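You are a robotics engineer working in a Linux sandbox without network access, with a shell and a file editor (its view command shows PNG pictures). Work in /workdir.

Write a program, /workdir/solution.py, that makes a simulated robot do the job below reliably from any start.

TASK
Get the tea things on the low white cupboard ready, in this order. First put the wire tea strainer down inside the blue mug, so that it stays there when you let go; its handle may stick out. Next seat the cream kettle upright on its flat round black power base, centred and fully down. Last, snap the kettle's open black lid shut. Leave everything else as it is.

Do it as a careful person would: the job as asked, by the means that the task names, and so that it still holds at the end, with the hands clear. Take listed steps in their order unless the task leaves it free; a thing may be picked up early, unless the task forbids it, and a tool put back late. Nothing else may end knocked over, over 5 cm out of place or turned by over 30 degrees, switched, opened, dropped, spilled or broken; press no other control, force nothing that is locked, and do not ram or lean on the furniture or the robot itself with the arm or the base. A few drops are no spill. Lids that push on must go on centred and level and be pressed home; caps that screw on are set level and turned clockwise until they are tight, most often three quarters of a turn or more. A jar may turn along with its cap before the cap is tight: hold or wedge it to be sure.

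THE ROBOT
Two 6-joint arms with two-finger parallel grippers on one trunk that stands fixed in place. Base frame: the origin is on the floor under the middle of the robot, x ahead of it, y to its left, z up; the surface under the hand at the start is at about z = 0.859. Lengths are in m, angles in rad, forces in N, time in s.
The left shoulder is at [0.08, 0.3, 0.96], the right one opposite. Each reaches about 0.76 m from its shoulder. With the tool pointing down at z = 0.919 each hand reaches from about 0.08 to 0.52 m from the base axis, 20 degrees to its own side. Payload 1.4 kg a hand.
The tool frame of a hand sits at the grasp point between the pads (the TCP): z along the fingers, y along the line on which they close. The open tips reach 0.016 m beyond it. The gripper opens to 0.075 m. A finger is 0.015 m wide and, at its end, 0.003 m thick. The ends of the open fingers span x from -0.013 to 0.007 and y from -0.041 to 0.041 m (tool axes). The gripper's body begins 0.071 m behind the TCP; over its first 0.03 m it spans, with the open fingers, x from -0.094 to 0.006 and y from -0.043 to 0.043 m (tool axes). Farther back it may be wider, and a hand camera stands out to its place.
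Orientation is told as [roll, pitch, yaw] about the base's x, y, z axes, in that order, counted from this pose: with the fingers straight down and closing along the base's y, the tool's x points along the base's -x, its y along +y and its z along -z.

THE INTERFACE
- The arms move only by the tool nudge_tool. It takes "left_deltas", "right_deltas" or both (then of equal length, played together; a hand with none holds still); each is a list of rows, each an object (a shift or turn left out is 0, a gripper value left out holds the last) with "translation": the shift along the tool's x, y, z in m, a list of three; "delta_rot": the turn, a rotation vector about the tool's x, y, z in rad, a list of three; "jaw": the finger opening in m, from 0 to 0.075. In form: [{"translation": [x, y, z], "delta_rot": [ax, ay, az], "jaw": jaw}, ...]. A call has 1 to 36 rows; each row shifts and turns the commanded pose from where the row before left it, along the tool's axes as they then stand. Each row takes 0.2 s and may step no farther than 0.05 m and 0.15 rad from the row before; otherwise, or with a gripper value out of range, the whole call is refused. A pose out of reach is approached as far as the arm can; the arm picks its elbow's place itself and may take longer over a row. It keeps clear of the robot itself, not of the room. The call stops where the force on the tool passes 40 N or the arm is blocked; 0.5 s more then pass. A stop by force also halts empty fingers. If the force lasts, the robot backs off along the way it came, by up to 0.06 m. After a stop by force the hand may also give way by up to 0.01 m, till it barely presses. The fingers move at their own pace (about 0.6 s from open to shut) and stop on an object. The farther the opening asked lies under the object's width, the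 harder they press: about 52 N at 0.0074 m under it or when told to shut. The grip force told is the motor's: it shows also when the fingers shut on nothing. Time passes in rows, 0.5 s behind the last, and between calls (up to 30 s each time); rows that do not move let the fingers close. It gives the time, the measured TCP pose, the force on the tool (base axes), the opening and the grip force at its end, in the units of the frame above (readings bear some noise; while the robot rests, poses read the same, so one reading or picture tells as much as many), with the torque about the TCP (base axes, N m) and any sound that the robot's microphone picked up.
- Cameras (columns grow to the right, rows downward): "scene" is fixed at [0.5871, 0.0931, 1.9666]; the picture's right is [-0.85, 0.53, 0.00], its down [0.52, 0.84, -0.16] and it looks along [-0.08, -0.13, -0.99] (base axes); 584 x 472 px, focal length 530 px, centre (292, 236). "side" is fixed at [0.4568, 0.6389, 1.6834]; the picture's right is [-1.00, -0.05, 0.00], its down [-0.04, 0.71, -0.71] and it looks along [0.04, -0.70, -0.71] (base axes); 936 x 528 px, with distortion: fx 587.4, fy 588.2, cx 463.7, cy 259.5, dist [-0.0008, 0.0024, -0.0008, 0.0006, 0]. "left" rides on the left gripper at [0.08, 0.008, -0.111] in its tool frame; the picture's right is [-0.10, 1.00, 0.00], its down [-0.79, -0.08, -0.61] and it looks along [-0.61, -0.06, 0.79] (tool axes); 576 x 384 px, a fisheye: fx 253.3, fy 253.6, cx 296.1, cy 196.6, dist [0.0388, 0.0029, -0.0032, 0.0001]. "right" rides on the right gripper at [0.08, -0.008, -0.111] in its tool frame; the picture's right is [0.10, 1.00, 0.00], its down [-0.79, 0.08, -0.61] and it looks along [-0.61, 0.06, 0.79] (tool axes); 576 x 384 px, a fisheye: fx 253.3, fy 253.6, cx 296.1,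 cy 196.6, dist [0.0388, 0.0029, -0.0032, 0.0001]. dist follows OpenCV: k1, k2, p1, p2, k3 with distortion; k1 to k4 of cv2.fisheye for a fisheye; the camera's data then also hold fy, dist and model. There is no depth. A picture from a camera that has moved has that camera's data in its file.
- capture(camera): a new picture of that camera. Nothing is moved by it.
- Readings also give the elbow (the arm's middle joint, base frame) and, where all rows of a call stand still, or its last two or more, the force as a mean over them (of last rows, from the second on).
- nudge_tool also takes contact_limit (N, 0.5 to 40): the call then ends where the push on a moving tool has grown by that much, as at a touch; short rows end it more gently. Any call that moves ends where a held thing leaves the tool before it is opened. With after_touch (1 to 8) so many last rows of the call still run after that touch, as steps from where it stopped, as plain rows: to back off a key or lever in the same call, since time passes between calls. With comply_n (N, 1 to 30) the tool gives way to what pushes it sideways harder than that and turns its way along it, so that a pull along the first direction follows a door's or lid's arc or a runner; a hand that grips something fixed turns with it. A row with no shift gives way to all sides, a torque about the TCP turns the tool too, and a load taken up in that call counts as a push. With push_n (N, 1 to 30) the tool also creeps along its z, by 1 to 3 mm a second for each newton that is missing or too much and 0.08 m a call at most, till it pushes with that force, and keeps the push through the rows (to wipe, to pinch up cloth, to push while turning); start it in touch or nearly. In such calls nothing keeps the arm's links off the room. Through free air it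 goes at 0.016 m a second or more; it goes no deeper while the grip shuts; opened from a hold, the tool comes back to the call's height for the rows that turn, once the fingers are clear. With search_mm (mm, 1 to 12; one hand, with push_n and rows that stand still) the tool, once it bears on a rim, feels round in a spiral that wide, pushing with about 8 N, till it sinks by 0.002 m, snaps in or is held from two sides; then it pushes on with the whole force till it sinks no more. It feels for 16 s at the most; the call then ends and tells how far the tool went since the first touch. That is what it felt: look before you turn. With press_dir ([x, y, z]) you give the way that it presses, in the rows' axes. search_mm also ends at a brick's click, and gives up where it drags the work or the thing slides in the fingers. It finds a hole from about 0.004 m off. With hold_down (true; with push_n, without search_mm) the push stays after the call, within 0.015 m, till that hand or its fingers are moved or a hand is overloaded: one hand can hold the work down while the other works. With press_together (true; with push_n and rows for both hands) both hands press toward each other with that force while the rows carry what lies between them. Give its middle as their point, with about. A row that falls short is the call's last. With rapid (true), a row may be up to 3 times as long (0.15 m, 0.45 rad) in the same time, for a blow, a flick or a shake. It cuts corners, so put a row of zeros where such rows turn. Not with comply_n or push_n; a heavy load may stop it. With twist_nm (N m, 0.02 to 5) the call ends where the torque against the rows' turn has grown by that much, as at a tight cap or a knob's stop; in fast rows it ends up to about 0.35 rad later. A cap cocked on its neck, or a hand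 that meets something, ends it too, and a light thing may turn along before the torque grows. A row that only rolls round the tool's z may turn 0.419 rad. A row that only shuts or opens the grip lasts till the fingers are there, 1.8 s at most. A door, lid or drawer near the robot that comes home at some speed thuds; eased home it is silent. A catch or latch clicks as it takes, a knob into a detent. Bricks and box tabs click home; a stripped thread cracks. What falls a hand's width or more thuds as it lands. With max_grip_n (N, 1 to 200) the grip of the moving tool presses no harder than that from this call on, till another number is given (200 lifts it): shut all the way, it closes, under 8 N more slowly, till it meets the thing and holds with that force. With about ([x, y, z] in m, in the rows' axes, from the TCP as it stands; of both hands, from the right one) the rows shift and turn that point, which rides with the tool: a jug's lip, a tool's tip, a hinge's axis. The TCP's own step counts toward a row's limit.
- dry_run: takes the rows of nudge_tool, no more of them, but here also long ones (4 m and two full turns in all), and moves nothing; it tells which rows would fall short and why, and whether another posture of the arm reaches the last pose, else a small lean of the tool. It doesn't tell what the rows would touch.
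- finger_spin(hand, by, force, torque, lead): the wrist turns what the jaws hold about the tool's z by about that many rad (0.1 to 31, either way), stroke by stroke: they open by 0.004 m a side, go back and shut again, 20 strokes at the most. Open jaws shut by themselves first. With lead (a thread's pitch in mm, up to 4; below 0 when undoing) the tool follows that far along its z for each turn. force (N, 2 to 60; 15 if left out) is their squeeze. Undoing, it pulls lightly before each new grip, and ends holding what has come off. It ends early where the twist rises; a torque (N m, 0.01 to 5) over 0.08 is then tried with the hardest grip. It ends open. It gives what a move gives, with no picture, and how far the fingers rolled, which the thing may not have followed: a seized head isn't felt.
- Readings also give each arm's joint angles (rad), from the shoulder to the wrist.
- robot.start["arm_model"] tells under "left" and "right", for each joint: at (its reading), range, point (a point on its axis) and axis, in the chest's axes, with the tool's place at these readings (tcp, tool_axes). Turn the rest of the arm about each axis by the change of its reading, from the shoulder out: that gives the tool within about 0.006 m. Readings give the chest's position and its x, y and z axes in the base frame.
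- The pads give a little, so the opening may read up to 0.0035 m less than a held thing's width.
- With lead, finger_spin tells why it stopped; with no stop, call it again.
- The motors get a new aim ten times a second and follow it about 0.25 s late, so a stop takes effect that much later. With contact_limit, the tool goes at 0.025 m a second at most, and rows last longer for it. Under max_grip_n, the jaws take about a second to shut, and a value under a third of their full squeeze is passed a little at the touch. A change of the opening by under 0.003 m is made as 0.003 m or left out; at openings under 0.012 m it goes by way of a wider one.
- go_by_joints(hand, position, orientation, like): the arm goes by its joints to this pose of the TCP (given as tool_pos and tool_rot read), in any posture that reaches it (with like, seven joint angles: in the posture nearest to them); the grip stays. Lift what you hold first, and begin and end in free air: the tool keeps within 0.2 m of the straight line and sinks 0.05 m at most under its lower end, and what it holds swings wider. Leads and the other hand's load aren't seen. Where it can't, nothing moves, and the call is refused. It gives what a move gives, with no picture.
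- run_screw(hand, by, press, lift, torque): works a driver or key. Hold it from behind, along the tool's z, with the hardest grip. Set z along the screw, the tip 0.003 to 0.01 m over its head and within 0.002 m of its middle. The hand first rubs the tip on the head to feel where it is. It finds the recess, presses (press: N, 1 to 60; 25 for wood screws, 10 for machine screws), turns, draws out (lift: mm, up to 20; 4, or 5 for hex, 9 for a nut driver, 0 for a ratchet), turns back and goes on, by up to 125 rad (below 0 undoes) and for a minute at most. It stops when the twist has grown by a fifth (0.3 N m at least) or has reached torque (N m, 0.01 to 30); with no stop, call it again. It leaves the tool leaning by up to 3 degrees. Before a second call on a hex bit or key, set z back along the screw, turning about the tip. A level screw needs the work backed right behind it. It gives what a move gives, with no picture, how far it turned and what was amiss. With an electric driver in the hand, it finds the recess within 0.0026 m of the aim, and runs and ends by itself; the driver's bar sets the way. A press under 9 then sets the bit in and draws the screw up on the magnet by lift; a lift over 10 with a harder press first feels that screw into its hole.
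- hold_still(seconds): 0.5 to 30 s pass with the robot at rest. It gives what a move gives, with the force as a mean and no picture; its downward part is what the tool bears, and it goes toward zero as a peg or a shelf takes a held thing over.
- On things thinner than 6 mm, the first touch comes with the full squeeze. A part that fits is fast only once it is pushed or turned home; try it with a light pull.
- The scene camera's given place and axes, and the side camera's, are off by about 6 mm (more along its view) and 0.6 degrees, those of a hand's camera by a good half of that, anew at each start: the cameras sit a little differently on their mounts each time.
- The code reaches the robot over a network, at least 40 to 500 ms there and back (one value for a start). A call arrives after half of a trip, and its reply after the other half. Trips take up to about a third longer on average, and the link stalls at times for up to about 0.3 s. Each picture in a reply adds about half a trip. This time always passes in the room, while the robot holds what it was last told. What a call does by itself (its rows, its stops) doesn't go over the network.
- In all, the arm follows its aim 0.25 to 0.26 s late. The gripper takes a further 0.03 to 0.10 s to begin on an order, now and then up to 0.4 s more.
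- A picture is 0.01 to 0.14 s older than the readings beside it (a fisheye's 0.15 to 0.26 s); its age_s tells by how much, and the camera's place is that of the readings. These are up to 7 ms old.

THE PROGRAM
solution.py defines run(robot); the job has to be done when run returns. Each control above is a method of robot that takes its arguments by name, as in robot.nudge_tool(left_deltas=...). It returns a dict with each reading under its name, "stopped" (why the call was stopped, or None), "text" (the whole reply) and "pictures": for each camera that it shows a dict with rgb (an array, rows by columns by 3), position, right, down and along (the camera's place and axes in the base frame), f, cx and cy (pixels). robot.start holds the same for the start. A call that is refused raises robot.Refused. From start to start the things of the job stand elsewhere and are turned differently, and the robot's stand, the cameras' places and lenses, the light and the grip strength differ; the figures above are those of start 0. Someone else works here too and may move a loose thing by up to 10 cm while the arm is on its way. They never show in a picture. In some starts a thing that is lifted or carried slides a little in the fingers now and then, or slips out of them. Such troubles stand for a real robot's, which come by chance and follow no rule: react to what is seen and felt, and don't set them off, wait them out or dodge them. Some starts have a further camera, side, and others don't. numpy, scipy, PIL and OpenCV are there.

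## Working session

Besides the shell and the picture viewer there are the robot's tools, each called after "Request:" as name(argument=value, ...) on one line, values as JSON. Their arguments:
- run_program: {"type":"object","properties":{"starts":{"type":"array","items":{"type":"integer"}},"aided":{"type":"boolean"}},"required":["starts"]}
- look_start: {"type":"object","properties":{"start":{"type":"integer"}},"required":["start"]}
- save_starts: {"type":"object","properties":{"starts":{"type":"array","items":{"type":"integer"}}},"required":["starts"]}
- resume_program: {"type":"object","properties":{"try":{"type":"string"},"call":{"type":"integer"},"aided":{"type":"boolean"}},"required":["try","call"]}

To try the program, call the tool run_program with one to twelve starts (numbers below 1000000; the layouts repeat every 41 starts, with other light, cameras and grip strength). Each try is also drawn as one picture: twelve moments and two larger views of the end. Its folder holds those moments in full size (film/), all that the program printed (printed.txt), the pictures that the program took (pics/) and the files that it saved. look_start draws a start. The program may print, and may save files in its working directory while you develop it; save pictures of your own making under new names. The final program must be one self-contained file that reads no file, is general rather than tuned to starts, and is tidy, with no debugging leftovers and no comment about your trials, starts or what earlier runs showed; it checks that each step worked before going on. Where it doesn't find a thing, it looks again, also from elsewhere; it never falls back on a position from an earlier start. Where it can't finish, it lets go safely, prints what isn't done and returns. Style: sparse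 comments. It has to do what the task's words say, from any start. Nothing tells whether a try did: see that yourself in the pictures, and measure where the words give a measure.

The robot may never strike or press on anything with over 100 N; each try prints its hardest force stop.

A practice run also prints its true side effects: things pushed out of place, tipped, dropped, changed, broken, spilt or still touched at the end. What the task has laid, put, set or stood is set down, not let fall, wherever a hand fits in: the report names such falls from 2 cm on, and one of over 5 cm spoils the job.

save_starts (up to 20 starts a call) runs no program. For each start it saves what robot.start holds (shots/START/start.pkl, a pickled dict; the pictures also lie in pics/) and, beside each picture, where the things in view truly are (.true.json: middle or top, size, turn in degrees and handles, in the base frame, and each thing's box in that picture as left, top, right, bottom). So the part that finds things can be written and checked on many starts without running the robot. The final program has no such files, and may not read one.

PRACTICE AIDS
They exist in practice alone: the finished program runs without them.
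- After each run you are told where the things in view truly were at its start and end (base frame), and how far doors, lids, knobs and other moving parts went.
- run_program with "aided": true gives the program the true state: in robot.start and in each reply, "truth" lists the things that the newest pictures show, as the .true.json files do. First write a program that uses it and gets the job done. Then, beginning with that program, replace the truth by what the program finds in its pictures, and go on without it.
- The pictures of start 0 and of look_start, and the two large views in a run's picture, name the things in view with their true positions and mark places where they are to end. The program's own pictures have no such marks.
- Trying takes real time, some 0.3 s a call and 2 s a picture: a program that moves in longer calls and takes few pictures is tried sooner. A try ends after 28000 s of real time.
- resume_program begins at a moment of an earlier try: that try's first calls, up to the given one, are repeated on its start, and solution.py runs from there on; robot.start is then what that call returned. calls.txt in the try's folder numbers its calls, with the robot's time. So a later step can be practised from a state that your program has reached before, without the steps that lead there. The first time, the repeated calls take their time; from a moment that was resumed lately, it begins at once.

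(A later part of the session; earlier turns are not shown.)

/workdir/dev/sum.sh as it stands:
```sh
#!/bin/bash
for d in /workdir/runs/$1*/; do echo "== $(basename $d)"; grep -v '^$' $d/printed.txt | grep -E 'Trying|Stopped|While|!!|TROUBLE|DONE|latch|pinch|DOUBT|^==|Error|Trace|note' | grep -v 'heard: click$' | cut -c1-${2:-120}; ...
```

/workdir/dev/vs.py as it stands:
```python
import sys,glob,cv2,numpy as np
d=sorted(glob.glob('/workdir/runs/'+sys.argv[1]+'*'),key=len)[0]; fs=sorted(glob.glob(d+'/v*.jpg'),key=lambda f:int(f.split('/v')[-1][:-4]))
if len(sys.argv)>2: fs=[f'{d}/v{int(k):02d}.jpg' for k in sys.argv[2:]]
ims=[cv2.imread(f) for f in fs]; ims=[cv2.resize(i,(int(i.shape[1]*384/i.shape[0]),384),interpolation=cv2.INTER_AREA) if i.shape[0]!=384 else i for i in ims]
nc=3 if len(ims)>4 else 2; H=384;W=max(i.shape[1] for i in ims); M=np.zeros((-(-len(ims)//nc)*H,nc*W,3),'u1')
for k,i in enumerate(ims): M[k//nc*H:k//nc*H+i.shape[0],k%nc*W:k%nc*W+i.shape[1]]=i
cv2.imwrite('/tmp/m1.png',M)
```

Request:
run_program(starts=[15,18])

```text
start 15: the program ran to its end; ended at 180 s after 144 calls; force stops 0; side effects: none; picture: runs/034_start15/film.png
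truly, at the start (base frame, m): tea strainer middle [0.44, -0.18, 0.884], turned -90.0 degrees; mug top [0.593, -0.181, 0.867], turned -161.0 degrees; kettle middle [0.519, 0.015, 0.958], turned -4.0 degrees; kettle base top [0.624, 0.295, 0.877], turned -75.0 degrees; kettle lid middle [0.541, 0.014, 1.116], turned to 81.9 degrees (shut 0.0, open 82.0); blender speed dial middle [0.477, -0.34, 0.945], turned to 0.0 degrees (shut 0.0, open 120.0); right cupboard door middle [0.367, -0.294, 0.67], turned to 0.0 degrees (shut 0.0, open 108.0); kettle base middle [0.624, 0.295, 0.871], turned -75.0 degrees; left cupboard door middle [0.367, 0.154, 0.67], turned to 0.0 degrees (shut 0.0, open 108.0); blender middle [0.57, -0.34, 0.935], turned -90.0 degrees; blender drive middle [0.57, -0.34, 1.006], turned to 0.0 degrees (shut 0.0, open 180.0); mug middle [0.576, -0.187, 0.907], turned -161.0 degrees; kettle switch middle [0.537, -0.083, 0.882], turned to -0.0 degrees (shut 0.0, open 14.0); blender jug middle [0.57, -0.365, 1.113], turned -90.0 degrees; kettle base cord middle [0.78, 0.178, 0.903]; blender lid middle [0.57, -0.34, 1.222], turned -90.0 degrees
truly, at the end (base frame, m): tea strainer middle [0.44, -0.18, 0.884], turned -90.0 degrees; mug top [0.593, -0.181, 0.867], turned -161.0 degrees; kettle middle [0.592, 0.296, 0.974], turned 178.0 degrees; kettle base top [0.624, 0.295, 0.877], turned -75.0 degrees; kettle lid middle [0.62, 0.294, 1.075], turned to -0.0 degrees (shut 0.0, open 82.0); blender speed dial middle [0.477, -0.34, 0.945], turned to 0.0 degrees (shut 0.0, open 120.0); blender jug middle [0.57, -0.365, 1.113], turned -90.0 degrees; blender lid middle [0.57, -0.34, 1.222], turned -90.0 degrees; blender drive middle [0.57, -0.34, 1.006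], turned to 0.0 degrees (shut 0.0, open 180.0); kettle switch middle [0.571, 0.393, 0.898], turned to 0.0 degrees (shut 0.0, open 14.0); blender middle [0.57, -0.34, 0.935], turned -90.0 degrees; kettle base middle [0.624, 0.295, 0.871], turned -75.0 degrees; mug middle [0.576, -0.187, 0.907], turned -161.0 degrees
truly, parts that move: kettle lid turns from 0 (shut) to 82 (open) degrees: 81.9 at the start, -0 to 82 on the way, -0 at the end; blender speed dial turns from 0 (shut) to 120 (open) degrees: 0 at the start, 0 to 0 on the way, 0 at the end; right cupboard door turns from 0 (shut) to 108 (open) degrees: 0 at the start, 0 to 0 on the way, 0 at the end; left cupboard door turns from 0 (shut) to 108 (open) degrees: 0 at the start, 0 to 0 on the way, 0 at the end; blender drive turns from 0 (shut) to 180 (open) degrees: 0 at the start, 0 to 0 on the way, 0 at the end; kettle switch turns from 0 (shut) to 14 (open) degrees: -0 at the start, -0 to -0 on the way, 0 at the end
                                                                                                                                                                                                                                                                                                                                                                                                                                                                                                                                                                                                                                                                                                                                                                                                                                                                                                                                                                                                                                                                                                                                                                                                                                                                                                                                                                                                                                                           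                                                                                                                                                                                                                                                                                                                                                                                                                                                                                                                                                                                                                                                                                                                                                                                                                                                                                                                                                                                                                                                                                                                                       .

start 18: the program ran to its end; ended at 184 s after 125 calls; force stops 0; side effects: none; picture: runs/034_start18/film.png
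truly, at the start (base frame, m): tea strainer middle [0.44, -0.18, 0.884], turned -90.0 degrees; mug top [0.579, -0.184, 0.867], turned 48.0 degrees; kettle middle [0.527, 0.043, 0.958], turned 11.0 degrees; kettle base top [0.672, 0.129, 0.877], turned -83.0 degrees; kettle lid middle [0.548, 0.048, 1.116], turned to 81.9 degrees (shut 0.0, open 82.0); blender speed dial middle [0.477, -0.34, 0.945], turned to 0.0 degrees (shut 0.0, open 120.0); right cupboard door middle [0.367, -0.294, 0.67], turned to 0.0 degrees (shut 0.0, open 108.0); left cupboard door middle [0.367, 0.154, 0.67], turned to 0.0 degrees (shut 0.0, open 108.0); blender middle [0.57, -0.34, 0.935], turned -90.0 degrees; mug middle [0.591, -0.171, 0.907], turned 48.0 degrees; kettle base middle [0.672, 0.129, 0.871], turned -83.0 degrees; blender jug middle [0.57, -0.365, 1.113], turned -90.0 degrees; kettle switch middle [0.569, -0.047, 0.882], turned to -0.0 degrees (shut 0.0, open 14.0); blender lid middle [0.57, -0.34, 1.222], turned -90.0 degrees
truly, at the end (base frame, m): tea strainer middle [0.44, -0.18, 0.884], turned -90.0 degrees; mug top [0.579, -0.184, 0.867], turned 48.0 degrees; kettle middle [0.641, 0.138, 0.974], turned 164.0 degrees; kettle base top [0.672, 0.129, 0.877], turned -83.0 degrees; kettle lid middle [0.668, 0.13, 1.075], turned to -0.0 degrees (shut 0.0, open 82.0); blender speed dial middle [0.477, -0.34, 0.945], turned to 0.0 degrees (shut 0.0, open 120.0); blender jug middle [0.57, -0.365, 1.113], turned -90.0 degrees; blender lid middle [0.57, -0.34, 1.222], turned -90.0 degrees; blender middle [0.57, -0.34, 0.935], turned -90.0 degrees; mug middle [0.591, -0.171, 0.907], turned 48.0 degrees; kettle switch middle [0.644, 0.238, 0.898], turned to 0.0 degrees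 (shut 0.0, open 14.0)
truly, parts that move: kettle lid turns from 0 (shut) to 82 (open) degrees: 81.9 at the start, -0 to 82 on the way, -0 at the end; blender speed dial turns from 0 (shut) to 120 (open) degrees: 0 at the start, 0 to 0 on the way, 0 at the end; right cupboard door turns from 0 (shut) to 108 (open) degrees: 0 at the start, 0 to 0 on the way, 0 at the end; left cupboard door turns from 0 (shut) to 108 (open) degrees: 0 at the start, 0 to 0 on the way, 0 at the end; kettle switch turns from 0 (shut) to 14 (open) degrees: -0 at the start, -0 to -0 on the way, 0 at the end
                                                                                                                                                                                                                                                                                                                                                                                                                                                                                                                                                                                                                                                                                                                                                                                                                                                                                                                                                                                                                                                                                                                                                                                                                                                                                                                                                                                                                                                                                                                                                                                                                                                                                                                                                                                                                                                                            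                                                                                                                                                                                                                                                                                                                                                                                                                                                                                                                                                                                                                                                                                                                      .
```

```bash
cd /workdir && for s in 15 18; do grep -v '^ *\.\?$' runs/034_start$s/printed.txt | head -16 | cut -c1-130; done; dev/sum.sh 034; python dev/vs.py 034_start18 5 7 9 11 && python - <<'E'
import cv2
a=cv2.imread('/tmp/m1.png'); cv2.imwrite('/tmp/m1.png',cv2.resize(a,None,fx=0.8,fy=0.8,interpolation=cv2.INTER_AREA))
E
```

```text
5 t21 l take_handle 
6 t23 l take_handle 
   level -0.6 [2.1 1.2] 2.8 [1.5 1.1]
7 t29 l take_handle 
8 t35 l turn_kettle ke87/4 j22.5 in[  91 -125    0] z2 W0.0
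9 t41 l turn_kettle ke88/4 j22.5 in[  90 -126   -4] z7 W0.0
10 t46 l turn_kettle ke74/3 j22.5 in[  90 -128   -6] z10 W0.0
11 t54 l set_kettle_dow 
12 t54 s set_kettle_dow  DOUBT kettle
13 t54 s find  DOUBT kettle
14 t54 s find 
15 t72 l take_handle ba94/4
16 t76 l take_handle ba100/1
   level 1.5 [0.9 0.3] 0.1 [0.1 0.1]
17 t82 l take_handle 
18 t87 l lift_kettle ke94/5 j19.9 in[ 55   0 138] z8 W9.0
5 t23 l take_handle ba100/5
6 t28 l take_handle ba100/4
   level -0.3 [-0.4  0.5] -0.0 [-0.   0.1]
7 t36 l take_handle ba100/4
8 t42 l turn_kettle ke93/4 j22.7 in[  87 -125   27] z1 W0.0
9 t49 l turn_kettle ke90/4 ba83/3 j22.7 in[  90 -123   25] z3 W0.0
10 t55 l turn_kettle ke86/4 j22.7 in[  90 -124   22] z-2 W0.0
Trying again: the left hand can't go straight to [0.362 0.089 0.974].
11 t67 l take_handle 
12 t71 l take_handle 
   level 0.1 [-0.1  0.1] 0.0 [-0.  0.]
13 t78 l take_handle 
14 t83 l lift_kettle ke91/5 j19.9 in[ 58   4 138] z6 W9.0
15 t86 l lift_kettle ke92/5 j19.9 in[ 58   4 138] z23 W10.0
16 t90 l carry ke91/5 ba99/5 j19.9 in[ 58   4 138] z43 W9.6
17 t93 l carry ke90/5 ba99/6 j19.9 in[ 59   4 137] z43 W9.5
== 034_start15
12 t54 s set_kettle_dow  DOUBT kettle
13 t54 s find  DOUBT kettle
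   latch at 11 reach 0.083
DONE
== 034_start18
Trying again: the left hand can't go straight to [0.362 0.089 0.974].
39 t162 l press_lid  DOUBT blender seat 2.1 0.5 0.7
   latch at 11 reach 0.083
40 t177 l press_lid ke51/3 DOUBT blender seat 1.9 0.4 0.8
DONE
```

View /tmp/m1.png

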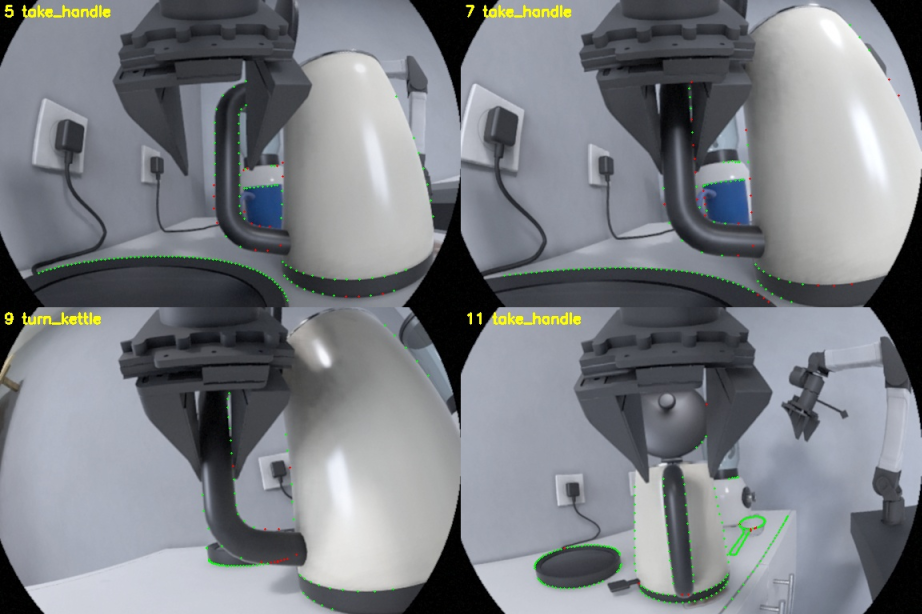

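```bash
cd /workdir && ls && wc -l src/*.py && cat src/a_kin.py src/b_world.py src/c_shapes.py
```

```text
__pycache__
dev
keep
pics
runs
shots
solution.py
src
start0
  146 src/a_kin.py
  133 src/b_world.py
  163 src/c_shapes.py
  143 src/d_picture.py
  393 src/e_sight.py
  145 src/f_body.py
  111 src/g_look.py
  233 src/h_strainer.py
  283 src/i_kettle.py
   88 src/j_lid.py
   34 src/k_job.py
   11 src/z_run.py
 1883 total
import cv2
import numpy as np
from scipy.spatial.transform import Rotation

TABLE = 0.86
UP = np.array([0.0, 0.0, 1.0])
SIDE = {"left": 1, "right": -1}

# ---------------------------------------------------------------- geometry


def unit(v):
    v = np.asarray(v, float)
    return v / np.maximum(np.linalg.norm(v, axis=-1, keepdims=True), 1e-9)


def turn(vector):
    return Rotation.from_rotvec(vector).as_matrix()


def turn_of(matrix):
    return Rotation.from_matrix(matrix).as_rotvec()


def heading(angle):
    angle = np.asarray(angle, float)
    return np.stack([np.cos(angle), np.sin(angle), 0 * angle], -1)


def wrap(angle):
    return (angle + np.pi) % (2 * np.pi) - np.pi


def pose(position, axes):
    position, axes = np.asarray(position, float), np.asarray(axes, float)
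    T = np.zeros(np.broadcast_shapes(position.shape[:-1], axes.shape[:-2]) + (4, 4))
    T[..., :3, :3], T[..., :3, 3], T[..., 3, 3] = axes, position, 1
    return T


def place(T, points):
    return np.asarray(points, float) @ np.swapaxes(T[..., :3, :3], -1, -2) + T[..., None, :3, 3]


def spot(T, point):
    return T[..., :3, :3] @ np.asarray(point, float) + T[..., :3, 3]


def shifted(T, vector):
    return pose(T[..., :3, 3] + vector, T[..., :3, :3])


def backed(T, distance):
    return shifted(T, -distance * T[..., :3, 2])


def standing(x, y, yaw=0.0):
    return pose([x, y, TABLE], turn(UP * yaw))


def combinations(*choices):
    return [grid.ravel() for grid in np.meshgrid(*choices, indexing="ij")]


def tool_axes(yaw, dip, roll=0.0):
    """Fingers point along the heading yaw, dip below level; with no roll the camera hangs below."""
    yaw, dip, roll = np.broadcast_arrays(yaw, dip, roll)
    c, s = np.cos(dip)[..., None], np.sin(dip)[..., None]
    z = heading(yaw) * c - UP * s
    x = -heading(yaw) * s - UP * c
    x = x * np.cos(roll)[..., None] + np.cross(z, x) * np.sin(roll)[..., None]
    return np.stack([x, np.cross(z, x), z], -1)


def between(A, B, step=0.03, angle=0.1):
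    """Poses on the straight way from A (left out) to B."""
    w, d = turn_of(A[:3, :3].T @ B[:3, :3]), B[:3, 3] - A[:3, 3]
    n = max(1, int(np.ceil(max(np.linalg.norm(d) / step, np.linalg.norm(w) / angle))))
    k = np.arange(1, n + 1)[:, None] / n
    return pose(A[:3, 3] + k * d, A[:3, :3] @ turn(k * w))


# ---------------------------------------------------------------- arm kinematics

UPPER, FORE, WRIST, ELBOW_KINK = 0.264, 0.2523, 0.074, 0.24
WRIST_IN_TOOL = np.array([-0.044, 0.0, -0.1663])
FINGERS_DOWN = np.diag([-1.0, 1.0, -1.0])
Q_LOW = np.array([-2.0, -1.53, 0.40, -1.535, -1.535, -2.059])
Q_HIGH = np.array([2.0, 2.05, 3.05, 1.535, 1.535, 2.059])


def arm_root(hand):
    return np.array([0.06, 0.3 * SIDE[hand], 0.96])


def forward(hand, q):
    """Tool pose, and shoulder, elbow, wrist pitch joint, wrist centre and wrist motor direction."""
    q = np.moveaxis(np.asarray(q, float), -1, 0)
    out, across = heading(q[0]), heading(q[0] + np.pi / 2)

    def ray(a):
        return out * np.sin(a)[..., None] + UP * np.cos(a)[..., None]

    pitch = q[1] + q[2] + q[3]
    shoulder = arm_root(hand) + 0.02 * out
    elbow = shoulder + UPPER * ray(q[1])
    knuckle = elbow + FORE * ray(q[1] + q[2] - ELBOW_KINK)
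    wrist = knuckle + WRIST * ray(pitch)
    z = ray(pitch) * np.cos(q[4])[..., None] + across * np.sin(q[4])[..., None]
    x0 = ray(pitch + np.pi / 2)
    x = x0 * np.cos(q[5])[..., None] + np.cross(z, x0) * np.sin(q[5])[..., None]
    axes = np.stack([x, np.cross(z, x), z], -1)
    return pose(wrist - axes @ WRIST_IN_TOOL, axes), (shoulder, elbow, knuckle, wrist, -x0)


def inverse(hand, T):
    """Joint angles and their least distance from a limit (below 0: out of reach)."""
    x, z = T[..., :3, 0], T[..., :3, 2]
    w = spot(T, WRIST_IN_TOOL) - arm_root(hand)
    yaw = np.arctan2(w[..., 1], w[..., 0])
    out = heading(yaw)
    pitch = np.arctan2((z * out).sum(-1), z[..., 2]) % (2 * np.pi)
    swing = np.arcsin(np.clip((z * heading(yaw + np.pi / 2)).sum(-1), -1, 1))
    x0 = out * np.cos(pitch)[..., None] - UP * np.sin(pitch)[..., None]
    roll = np.arctan2((np.cross(x0, x) * z).sum(-1), (x0 * x).sum(-1))
    r = np.hypot(w[..., 0], w[..., 1]) - 0.02 - WRIST * np.sin(pitch)
    h = w[..., 2] - WRIST * np.cos(pitch)
    bend = np.arccos(np.clip((r * r + h * h - UPPER**2 - FORE**2) / (2 * UPPER * FORE), -1, 1))
    lift = np.arctan2(r, h) - np.arctan2(FORE * np.sin(bend), UPPER + FORE * np.cos(bend))
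    q = np.stack([yaw, lift, bend + ELBOW_KINK, pitch - lift - bend - ELBOW_KINK, swing, roll], -1)
    return q, np.minimum(q - Q_LOW, Q_HIGH - q).min(-1)


def read_pose(reply, hand):
    axes = Rotation.from_euler("xyz", reply[hand + "_tool_rot"]).as_matrix() @ FINGERS_DOWN
    return pose(reply[hand + "_tool_pos"], axes)


def rows_along(start, path):
    rows = []
    for A, B in zip([start, *path[:-1]], path):
        step = np.linalg.inv(A) @ B
        rows.append({"translation": step[:3, 3].tolist(), "delta_rot": turn_of(step[:3, :3]).tolist()})
    return rows


# ---------------------------------------------------------------- keeping clear


def _hand_balls():
    balls = [(0.0, 0.0, -0.12, 0.010), (0.03, 0.0, -0.12, 0.010), (0.055, 0.0, -0.12, 0.010), (0.087, 0.0, -0.12, 0.022)]
    balls += [(x, y, -0.086, 0.019) for x in (-0.078, -0.044, -0.01) for y in (-0.028, 0.0, 0.028)]
    balls += [(-0.044, 0.0, z, 0.033) for z in (-0.115, -0.14, -0.166)]
    return np.array(balls)


HAND_BALLS = _hand_balls()
FINGER_BALLS = np.array([(-0.002, 0.002, 0.011, 0.005), (-0.004, 0.003, -0.002, 0.008), (-0.008, 0.006, -0.018, 0.011),
                         (-0.005, 0.009, -0.036, 0.012), (-0.022, 0.006, -0.036, 0.011), (-0.008, 0.012, -0.056, 0.015),
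                         (-0.036, 0.01, -0.056, 0.013), (-0.06, 0.006, -0.061, 0.010), (-0.083, 0.006, -0.064, 0.010)])


def robot_balls(hand, q, jaw, load=None):
    """Centres and radii of balls round the arm, then the fingers, then what is carried."""
    T, (shoulder, elbow, knuckle, wrist, motor) = forward(hand, q)
    arm = [(shoulder + (elbow - shoulder) * k, 0.04) for k in (0.5, 0.75, 1)]
    arm += [(elbow + (knuckle - elbow) * k, 0.045) for k in (0.17, 0.34, 0.5, 0.67, 0.84, 1)]
    arm += [((knuckle + wrist) / 2, 0.038), (wrist + 0.04 * motor, 0.037), (wrist + 0.07 * motor, 0.038)]
    finger = FINGER_BALLS + [0, jaw / 2, 0, 0]
    tool = np.vstack([HAND_BALLS, finger, finger * [1, -1, 1, 1]] + ([] if load is None else [load]))
    centres = np.concatenate([np.stack([c for c, _ in arm], -2), place(T, tool[:, :3])], -2)
    return centres, np.r_[[r for _, r in arm], tool[:, 3]]


FIRST_FINGER_BALL = 12 + len(HAND_BALLS)


def from_can(p, radius, low, high, at=(0.0, 0.0)):
    side = np.hypot(p[..., 0] - at[0], p[..., 1] - at[1]) - radius
    over = np.maximum(p[..., 2] - high, low - p[..., 2])
    return np.hypot(np.maximum(side, 0), np.maximum(over, 0)) + np.minimum(np.maximum(side, over), 0)


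def from_bar(p, a, b, radius):
    a, d = np.asarray(a, float), np.subtract(b, a)
    k = np.clip((p - a) @ d / (d @ d), 0, 1)
    return np.linalg.norm(p - a - k[..., None] * d, axis=-1) - radius


def from_part(name, p):
    """Distance of points, given in a thing's own frame, from one of its parts."""
    if name == "kettle":
        body = from_can(p, np.interp(p[..., 2], [0.05, 0.2], [0.079, 0.064]), 0, 0.2)
        spout = from_bar(p, (-0.05, 0, 0.17), (-0.07, 0, 0.19), 0.012)
        switch = from_bar(p, (0.035, -0.06, 0.024), (0.058, -0.1, 0.024), 0.016)
        return np.min([body, spout, switch], 0)
    if name == "kettle handle":
        corners = [(0.06, 0, 0.176), (0.122, 0, 0.172), (0.126, 0, 0.05), (0.07, 0, 0.04)]
        return np.min([from_bar(p, a, b, 0.013) for a, b in zip(corners, corners[1:])], 0)
    if name == "kettle lid":
        disc = from_can(p[..., [1, 2, 0]], 0.064, 0.043, 0.07, (0.0, 0.26))
        return np.minimum(disc, from_bar(p, (0.06, 0, 0.263), (0.08, 0, 0.265), 0.013))
    if name == "mug":
        return np.minimum(from_can(p, 0.04, 0, 0.095), from_bar(p, (0.062, 0, 0.035), (0.062, 0, 0.065), 0.016))
    if name == "base":
        return from_can(p, 0.09, 0, 0.026)
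    if name == "strainer":
        return np.minimum(from_can(p, 0.038, -0.033, 0.002), from_bar(p, (0.04, 0, 0), (-0.134, 0, 0), 0.008))
    if name == "blender":
        body = np.minimum(from_can(p, 0.086, 0, 0.14), from_can(p, 0.075, 0, 0.385))
        dial = from_bar(p, (-0.07, 0, 0.085), (-0.082, 0, 0.085), 0.026)
        return np.minimum(np.minimum(body, dial), from_bar(p, (0, -0.105, 0.23), (0, -0.105, 0.33), 0.02))
    raise KeyError(name)


class Room:
    """What the arms have to keep clear of; the poses of things are in the base frame."""

    def __init__(self):
        self.things = {}
        self.front, self.wall = 0.3, 0.9
        self.lid_open = True
        self.bars = []

    def distance(self, p, skip=()):
        gaps = [self.wall - p[..., 0], from_can(p, 0.04, 0, 2.0),
                np.hypot(np.maximum(p[..., 0] - 0.17, 0), np.maximum(p[..., 2] - 0.9, 0))]
        if "table" not in skip:
            gaps.append(p[..., 2] - TABLE)
        for name in ("kettle", "kettle handle", "kettle lid", "mug", "base", "strainer", "blender"):
            T = self.things.get(name.split()[0])
            if T is not None and name not in skip and (self.lid_open or name != "kettle lid"):
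                gaps.append(from_part(name, (p - T[:3, 3]) @ T[:3, :3]))
        gaps += [from_bar(p, *bar) for bar in self.bars]
        return np.min(gaps, 0)

    def clearance(self, hand, q, jaw, load=None, touch=(), skip=()):
        """Least gap round the arm; fingers and load may meet the parts in touch, everything those in skip."""
        centres, radii = robot_balls(hand, q, jaw, load)
        n = FIRST_FINGER_BALL
        arm = self.distance(centres[..., :n, :], skip) - radii[:n]
        tips = self.distance(centres[..., n:, :], (*skip, *touch)) - radii[n:]
        gap = np.minimum(arm.min(-1), tips.min(-1))
        # A load is kept over the cupboard.
        return gap if load is None else np.minimum(gap, centres[..., -len(load), 0] - self.front)


def joint_line(a, b, step=0.04):
    n = max(1, int(np.ceil(np.abs(b - a).max() / step)))
    return a + (b - a) * np.arange(1, n + 1)[:, None] / n


def find_way(gap, start, goal, rng, want=0.03):
    """Joint path with the best blend of shortness and room; gap(q) tells the room at each posture."""
    ends = gap(np.stack([start, goal]))

    def rate(stops):
        path = np.vstack([joint_line(a, b) for a, b in zip([start, *stops], [*stops, goal])])
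        away = np.stack([np.abs(path - start).max(1), np.abs(path - goal).max(1)], 1)
        need = np.minimum(want, (np.minimum(ends, want) - 0.003 + 0.05 * away).min(1))
        short = np.maximum(need - gap(path), 0).max()
        return 0.04 * len(path) + 400 * short, short, path

    best, stops = rate([]), []
    for attempt in range(700):
        if best[1] == 0 and (not stops or attempt > 120):
            break
        if stops and attempt % 3:
            trial = [s + rng.normal(0, rng.choice([0.05, 0.2]), 6) for s in stops]
        else:
            shares = np.sort(rng.uniform(0.1, 0.9, rng.integers(1, 3)))
            trial = [start + k * (goal - start) + rng.normal(0, 0.4, 6) for k in shares]
        trial = [np.clip(s, Q_LOW + 0.08, Q_HIGH - 0.08) for s in trial]
        rated = rate(trial)
        if rated[0] < best[0]:
            best, stops = rated, trial
    return best[2] if best[1] < 0.4 * want else None


# ---------------------------------------------------------------- outlines
# An outline is a table of edge points: place, tangent, outward direction and kind.
# A thing's frame stands on the surface with x toward its handle; the strainer's lies in its ring, x away from the handle.

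DARK, BLUE, CREAM, WIRE, STEP = range(5)
X_AXIS, Y_AXIS = np.eye(3)[:2]
HINGE = np.array([0.062, 0.0, 0.199])
LID_OPEN, LID_AJAR = 1.43, 0.05
SEAT, MUG_FLOOR, MUG_HEIGHT = 0.0165, 0.007, 0.095
CUPBOARD_FRONT, CUPBOARD_BACK = -0.1936, 0.27


def edges(points, along, outward, kind, keep=True):
    n = len(points)
    table = np.hstack([points, np.broadcast_to(along, (n, 3)), np.broadcast_to(outward, (n, 3)), np.full((n, 1), kind)])
    return table[np.broadcast_to(keep, n)]


def moved_edges(T, table):
    axes = T[:3, :3].T
    return np.hstack([place(T, table[:, :3]), table[:, 3:6] @ axes, table[:, 6:9] @ axes, table[:, 9:]])


def circle(radius, z, n=40):
    a = (np.arange(n) + 0.5) * 2 * np.pi / n
    return heading(a) * radius + UP * z, heading(a + np.pi / 2), heading(a)


def line(a, b, outward, kind, n):
    a, d = np.asarray(a, float), np.subtract(b, a)
    return edges(a + d * ((np.arange(n) + 0.5) / n)[:, None], unit(d), outward, kind)


def facing(eye, points, normals):
    return (unit(eye - points) * normals).sum(1)


def flanks(eye, heights, radii, kind, n):
    z = np.linspace(heights[0] + 0.01, heights[-1] - 0.012, n)
    r = np.interp(z, heights, radii)
    slope = (np.interp(z + 1e-3, heights, radii) - r)[:, None] / 1e-3
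    c = (r + slope[:, 0] * (eye[2] - z)) / max(np.hypot(eye[0], eye[1]), 1e-6)
    outs = [heading(np.arctan2(eye[1], eye[0]) + s * np.arccos(np.clip(c, -1, 1))) for s in (1, -1)]
    return [edges(o * r[:, None] + UP * z[:, None], o * slope + UP, o - UP * slope, kind, np.abs(c) < 0.9) for o in outs]


def tube(eye, path, radius, kind):
    middle = np.insert(np.array(path, float), 1, 0, axis=1)
    along = unit(np.gradient(middle, axis=0))
    across = np.cross(along, unit(eye - middle))
    keep = np.linalg.norm(across, axis=1) > 0.4
    return [edges(middle + s * radius * unit(across), along, s * unit(across), kind, keep) for s in (1, -1)]


def lid_pose(angle):
    return pose(HINGE, turn(Y_AXIS * angle)) @ pose([-0.06, 0, 0], np.eye(3))


def lid_outline(eye, angle):
    """The lid as a lens that is cut off straight at the spout."""
    T, half = lid_pose(angle), np.array([0.0587, 0.0587, 0.0085])
    eye = spot(np.linalg.inv(T), eye)
    view = unit(eye / half)
    u = unit(np.cross(view, [0.3, 0.2, 1]))
    _, along, out = circle(1, 0, 36)
    basis = np.stack([u, np.cross(view, u), view])
    along, out = along @ basis, out @ basis
    keep = (out[:, 0] > -0.68) & ((out[:, 0] < 0.85) | (np.abs(out[:, 2]) > 0.5))
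    if angle < 0.5:
        keep &= out[:, :2] @ unit(eye)[:2] < 0.1
    parts = [edges(out * half + [0, 0, 0.001], unit(along * half), unit(out / half), DARK, keep)]
    if angle > 0.5 and abs(unit(eye)[2]) > 0.5:
        parts.append(line((-0.042, -0.035, 0.002), (-0.042, 0.035, 0.002), -X_AXIS, DARK, 7))
    return moved_edges(T, np.vstack(parts))


def kettle_outline(eye, lid, on_base):
    p, t, o = circle(0.078, 0.0, 56)
    front = facing(eye, p, o)
    parts = [edges(p, t, -UP, DARK, (front > 0.15) & (not on_base)),
             edges(circle(0.0787, 0.0137, 56)[0], t, 0.3 * UP - o, DARK, front > (-0.07 if on_base else 0.15))]
    parts += flanks(eye, [0.015, 0.04, 0.08, 0.19], [0.0787, 0.077, 0.0726, 0.0594], CREAM, 12)
    if eye[2] > 0.3:
        p, t, o = circle(0.0556, 0.19)
        parts.append(edges(p, t, o, DARK, (np.abs(o[:, 0]) < 0.73) & ((facing(eye, p, o) > 0.1) | (lid > 0.5))))
    path = [(0.078, 0.177), (0.088, 0.178), (0.098, 0.178), (0.107, 0.174), (0.115, 0.167), (0.12, 0.157)]
    path += [(0.1216 + 0.0051 * k, 0.146 - 0.076 * k) for k in np.linspace(0, 1, 9)]
    path += [(0.1255, 0.061), (0.1205, 0.052), (0.112, 0.0445), (0.102, 0.041), (0.092, 0.039)]
    parts += tube(eye, path, 0.0109, DARK)
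    parts.append(lid_outline(eye, lid))
    if eye[2] > 0.3:
        near, far, half, z = 0.099, 0.123, 0.0125, 0.026
        paddle = [line((near, s * half, z), (far, s * half, z), s * Y_AXIS, DARK, 3) for s in (1, -1)]
        paddle.append(line((far, -half, z), (far, half, z), X_AXIS, DARK, 3))
        parts.append(moved_edges(pose([0, 0, 0], turn(-1.047 * UP)), np.vstack(paddle)))
    return parts


def mug_handle_outline(eye):
    table = np.vstack(tube(eye, [(0.047, 0.078), (0.055, 0.078), (0.063, 0.073), (0.069, 0.064), (0.071, 0.054),
                                 (0.069, 0.044), (0.062, 0.035), (0.052, 0.029)], 0.0065, BLUE))
    sight = table[:, None, :3] + unit(eye - table[:, None, :3]) * np.linspace(-0.12, 0.12, 41)[:, None]
    return table[from_can(sight, 0.039, 0, MUG_HEIGHT).min(1) > 0.001]


def mug_outline(eye):
    p, t, o = circle(0.036, 0.0, 28)
    front = facing(eye, p, o) > 0.15
    parts = [edges(p, t, -UP, BLUE, front), edges(circle(0.0382, 0.0922, 28)[0], t, UP, BLUE, front)]
    parts += flanks(eye, [0, 0.095], [0.0362, 0.0384], BLUE, 7)
    parts.append(mug_handle_outline(eye))
    if unit(eye)[2] > 0.8:
        parts.append(edges(circle(0.0372, 0.094, 28)[0], t, -o, DARK))
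        p = circle(0.031, 0.009, 28)[0]
        at_rim = p + (eye - p) * (MUG_HEIGHT - 0.009) / (eye[2] - 0.009)
        parts.append(edges(p, t, o, DARK, np.hypot(at_rim[:, 0], at_rim[:, 1]) < 0.032))
    return parts


def base_outline(eye):
    n = 128 if np.linalg.norm(eye) < 0.4 else 64
    p, t, o = circle(0.0894, 0.0, n)
    front = facing(eye, p, o)
    return [edges(p, t, o, DARK, front > 0), edges(circle(0.0899, 0.0186, n)[0], t, o, DARK, front <= 0)]


def strainer_outline(eye):
    near = np.linalg.norm(eye) < 0.28
    parts = [edges(*circle(0.0366, 0, 44), STEP) if near else edges(*circle(0.0338, 0, 44), WIRE)]
    for s in (1, -1):
        parts.append(line((-0.038, s * 0.0095, -0.001), (-0.055, s * 0.006, -0.001), Y_AXIS, WIRE, 6 if near else 3))
        parts.append(line((-0.055, s * 0.006, -0.001), (-0.133, s * 0.0078, -0.0015), Y_AXIS, WIRE, 13))
    p, t, o = circle(0.0075, -0.0015, 12)
    parts.append(edges(p - 0.1325 * X_AXIS, t, o, WIRE, o[:, 0] < 0))
    return parts


def blender_outline(eye):
    p, t, o = circle(0.0515, 0.148, 28)
    parts = [edges(p, t, -UP, DARK, facing(eye, p, o) > 0.15)]
    p, t, o = circle(0.0362, 0, 20)
    dial = moved_edges(pose([-0.08, 0, 0.0806], turn(-1.51 * Y_AXIS)), edges(p, t, o, DARK))
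    parts.append(dial[unit(eye - dial[:, :3])[:, 0] < -0.4])
    parts.append(edges(*circle(0.0735, 0.356), DARK, eye[2] > 0.8))
    if eye[2] > 0.8:
        parts += [line((-0.085, -0.034, 0.081), (-0.085, 0.034, 0.081), -X_AXIS, DARK, 8)]
    parts.append(line((CUPBOARD_FRONT, -0.1, -0.003), (CUPBOARD_FRONT, 0.68, -0.003), X_AXIS, WIRE, 36))
    return parts


def gripper_hulls(jaw):
    hulls = [[(x, y, z) for x in (-0.095, 0.003) for y in (-0.047, 0.047) for z in (-0.068, -0.1)]]
    finger = [(0.005, 0, 0.016), (0.005, 0.003, 0.016), (-0.008, 0, 0.016), (0.005, 0.008, -0.011),
              (0.005, 0.024, -0.05), (0.005, 0.024, -0.068), (0.005, 0, -0.068), (-0.05, 0, -0.046), (-0.05, 0.02, -0.068)]
    hulls += [[(x, s * (jaw / 2 + y), z) for x, y, z in finger] for s in (1, -1)]
    return [np.array(h) for h in hulls]


def outline(name, eye, lid, on_base=False):
    """The edges of a thing as seen from eye, a point in the thing's own frame."""
    if name == "kettle":
        return np.vstack(kettle_outline(eye, lid, on_base))
    return np.vstack({"mug": mug_outline, "base": base_outline, "blender": blender_outline, "strainer": strainer_outline}[name](eye))
```

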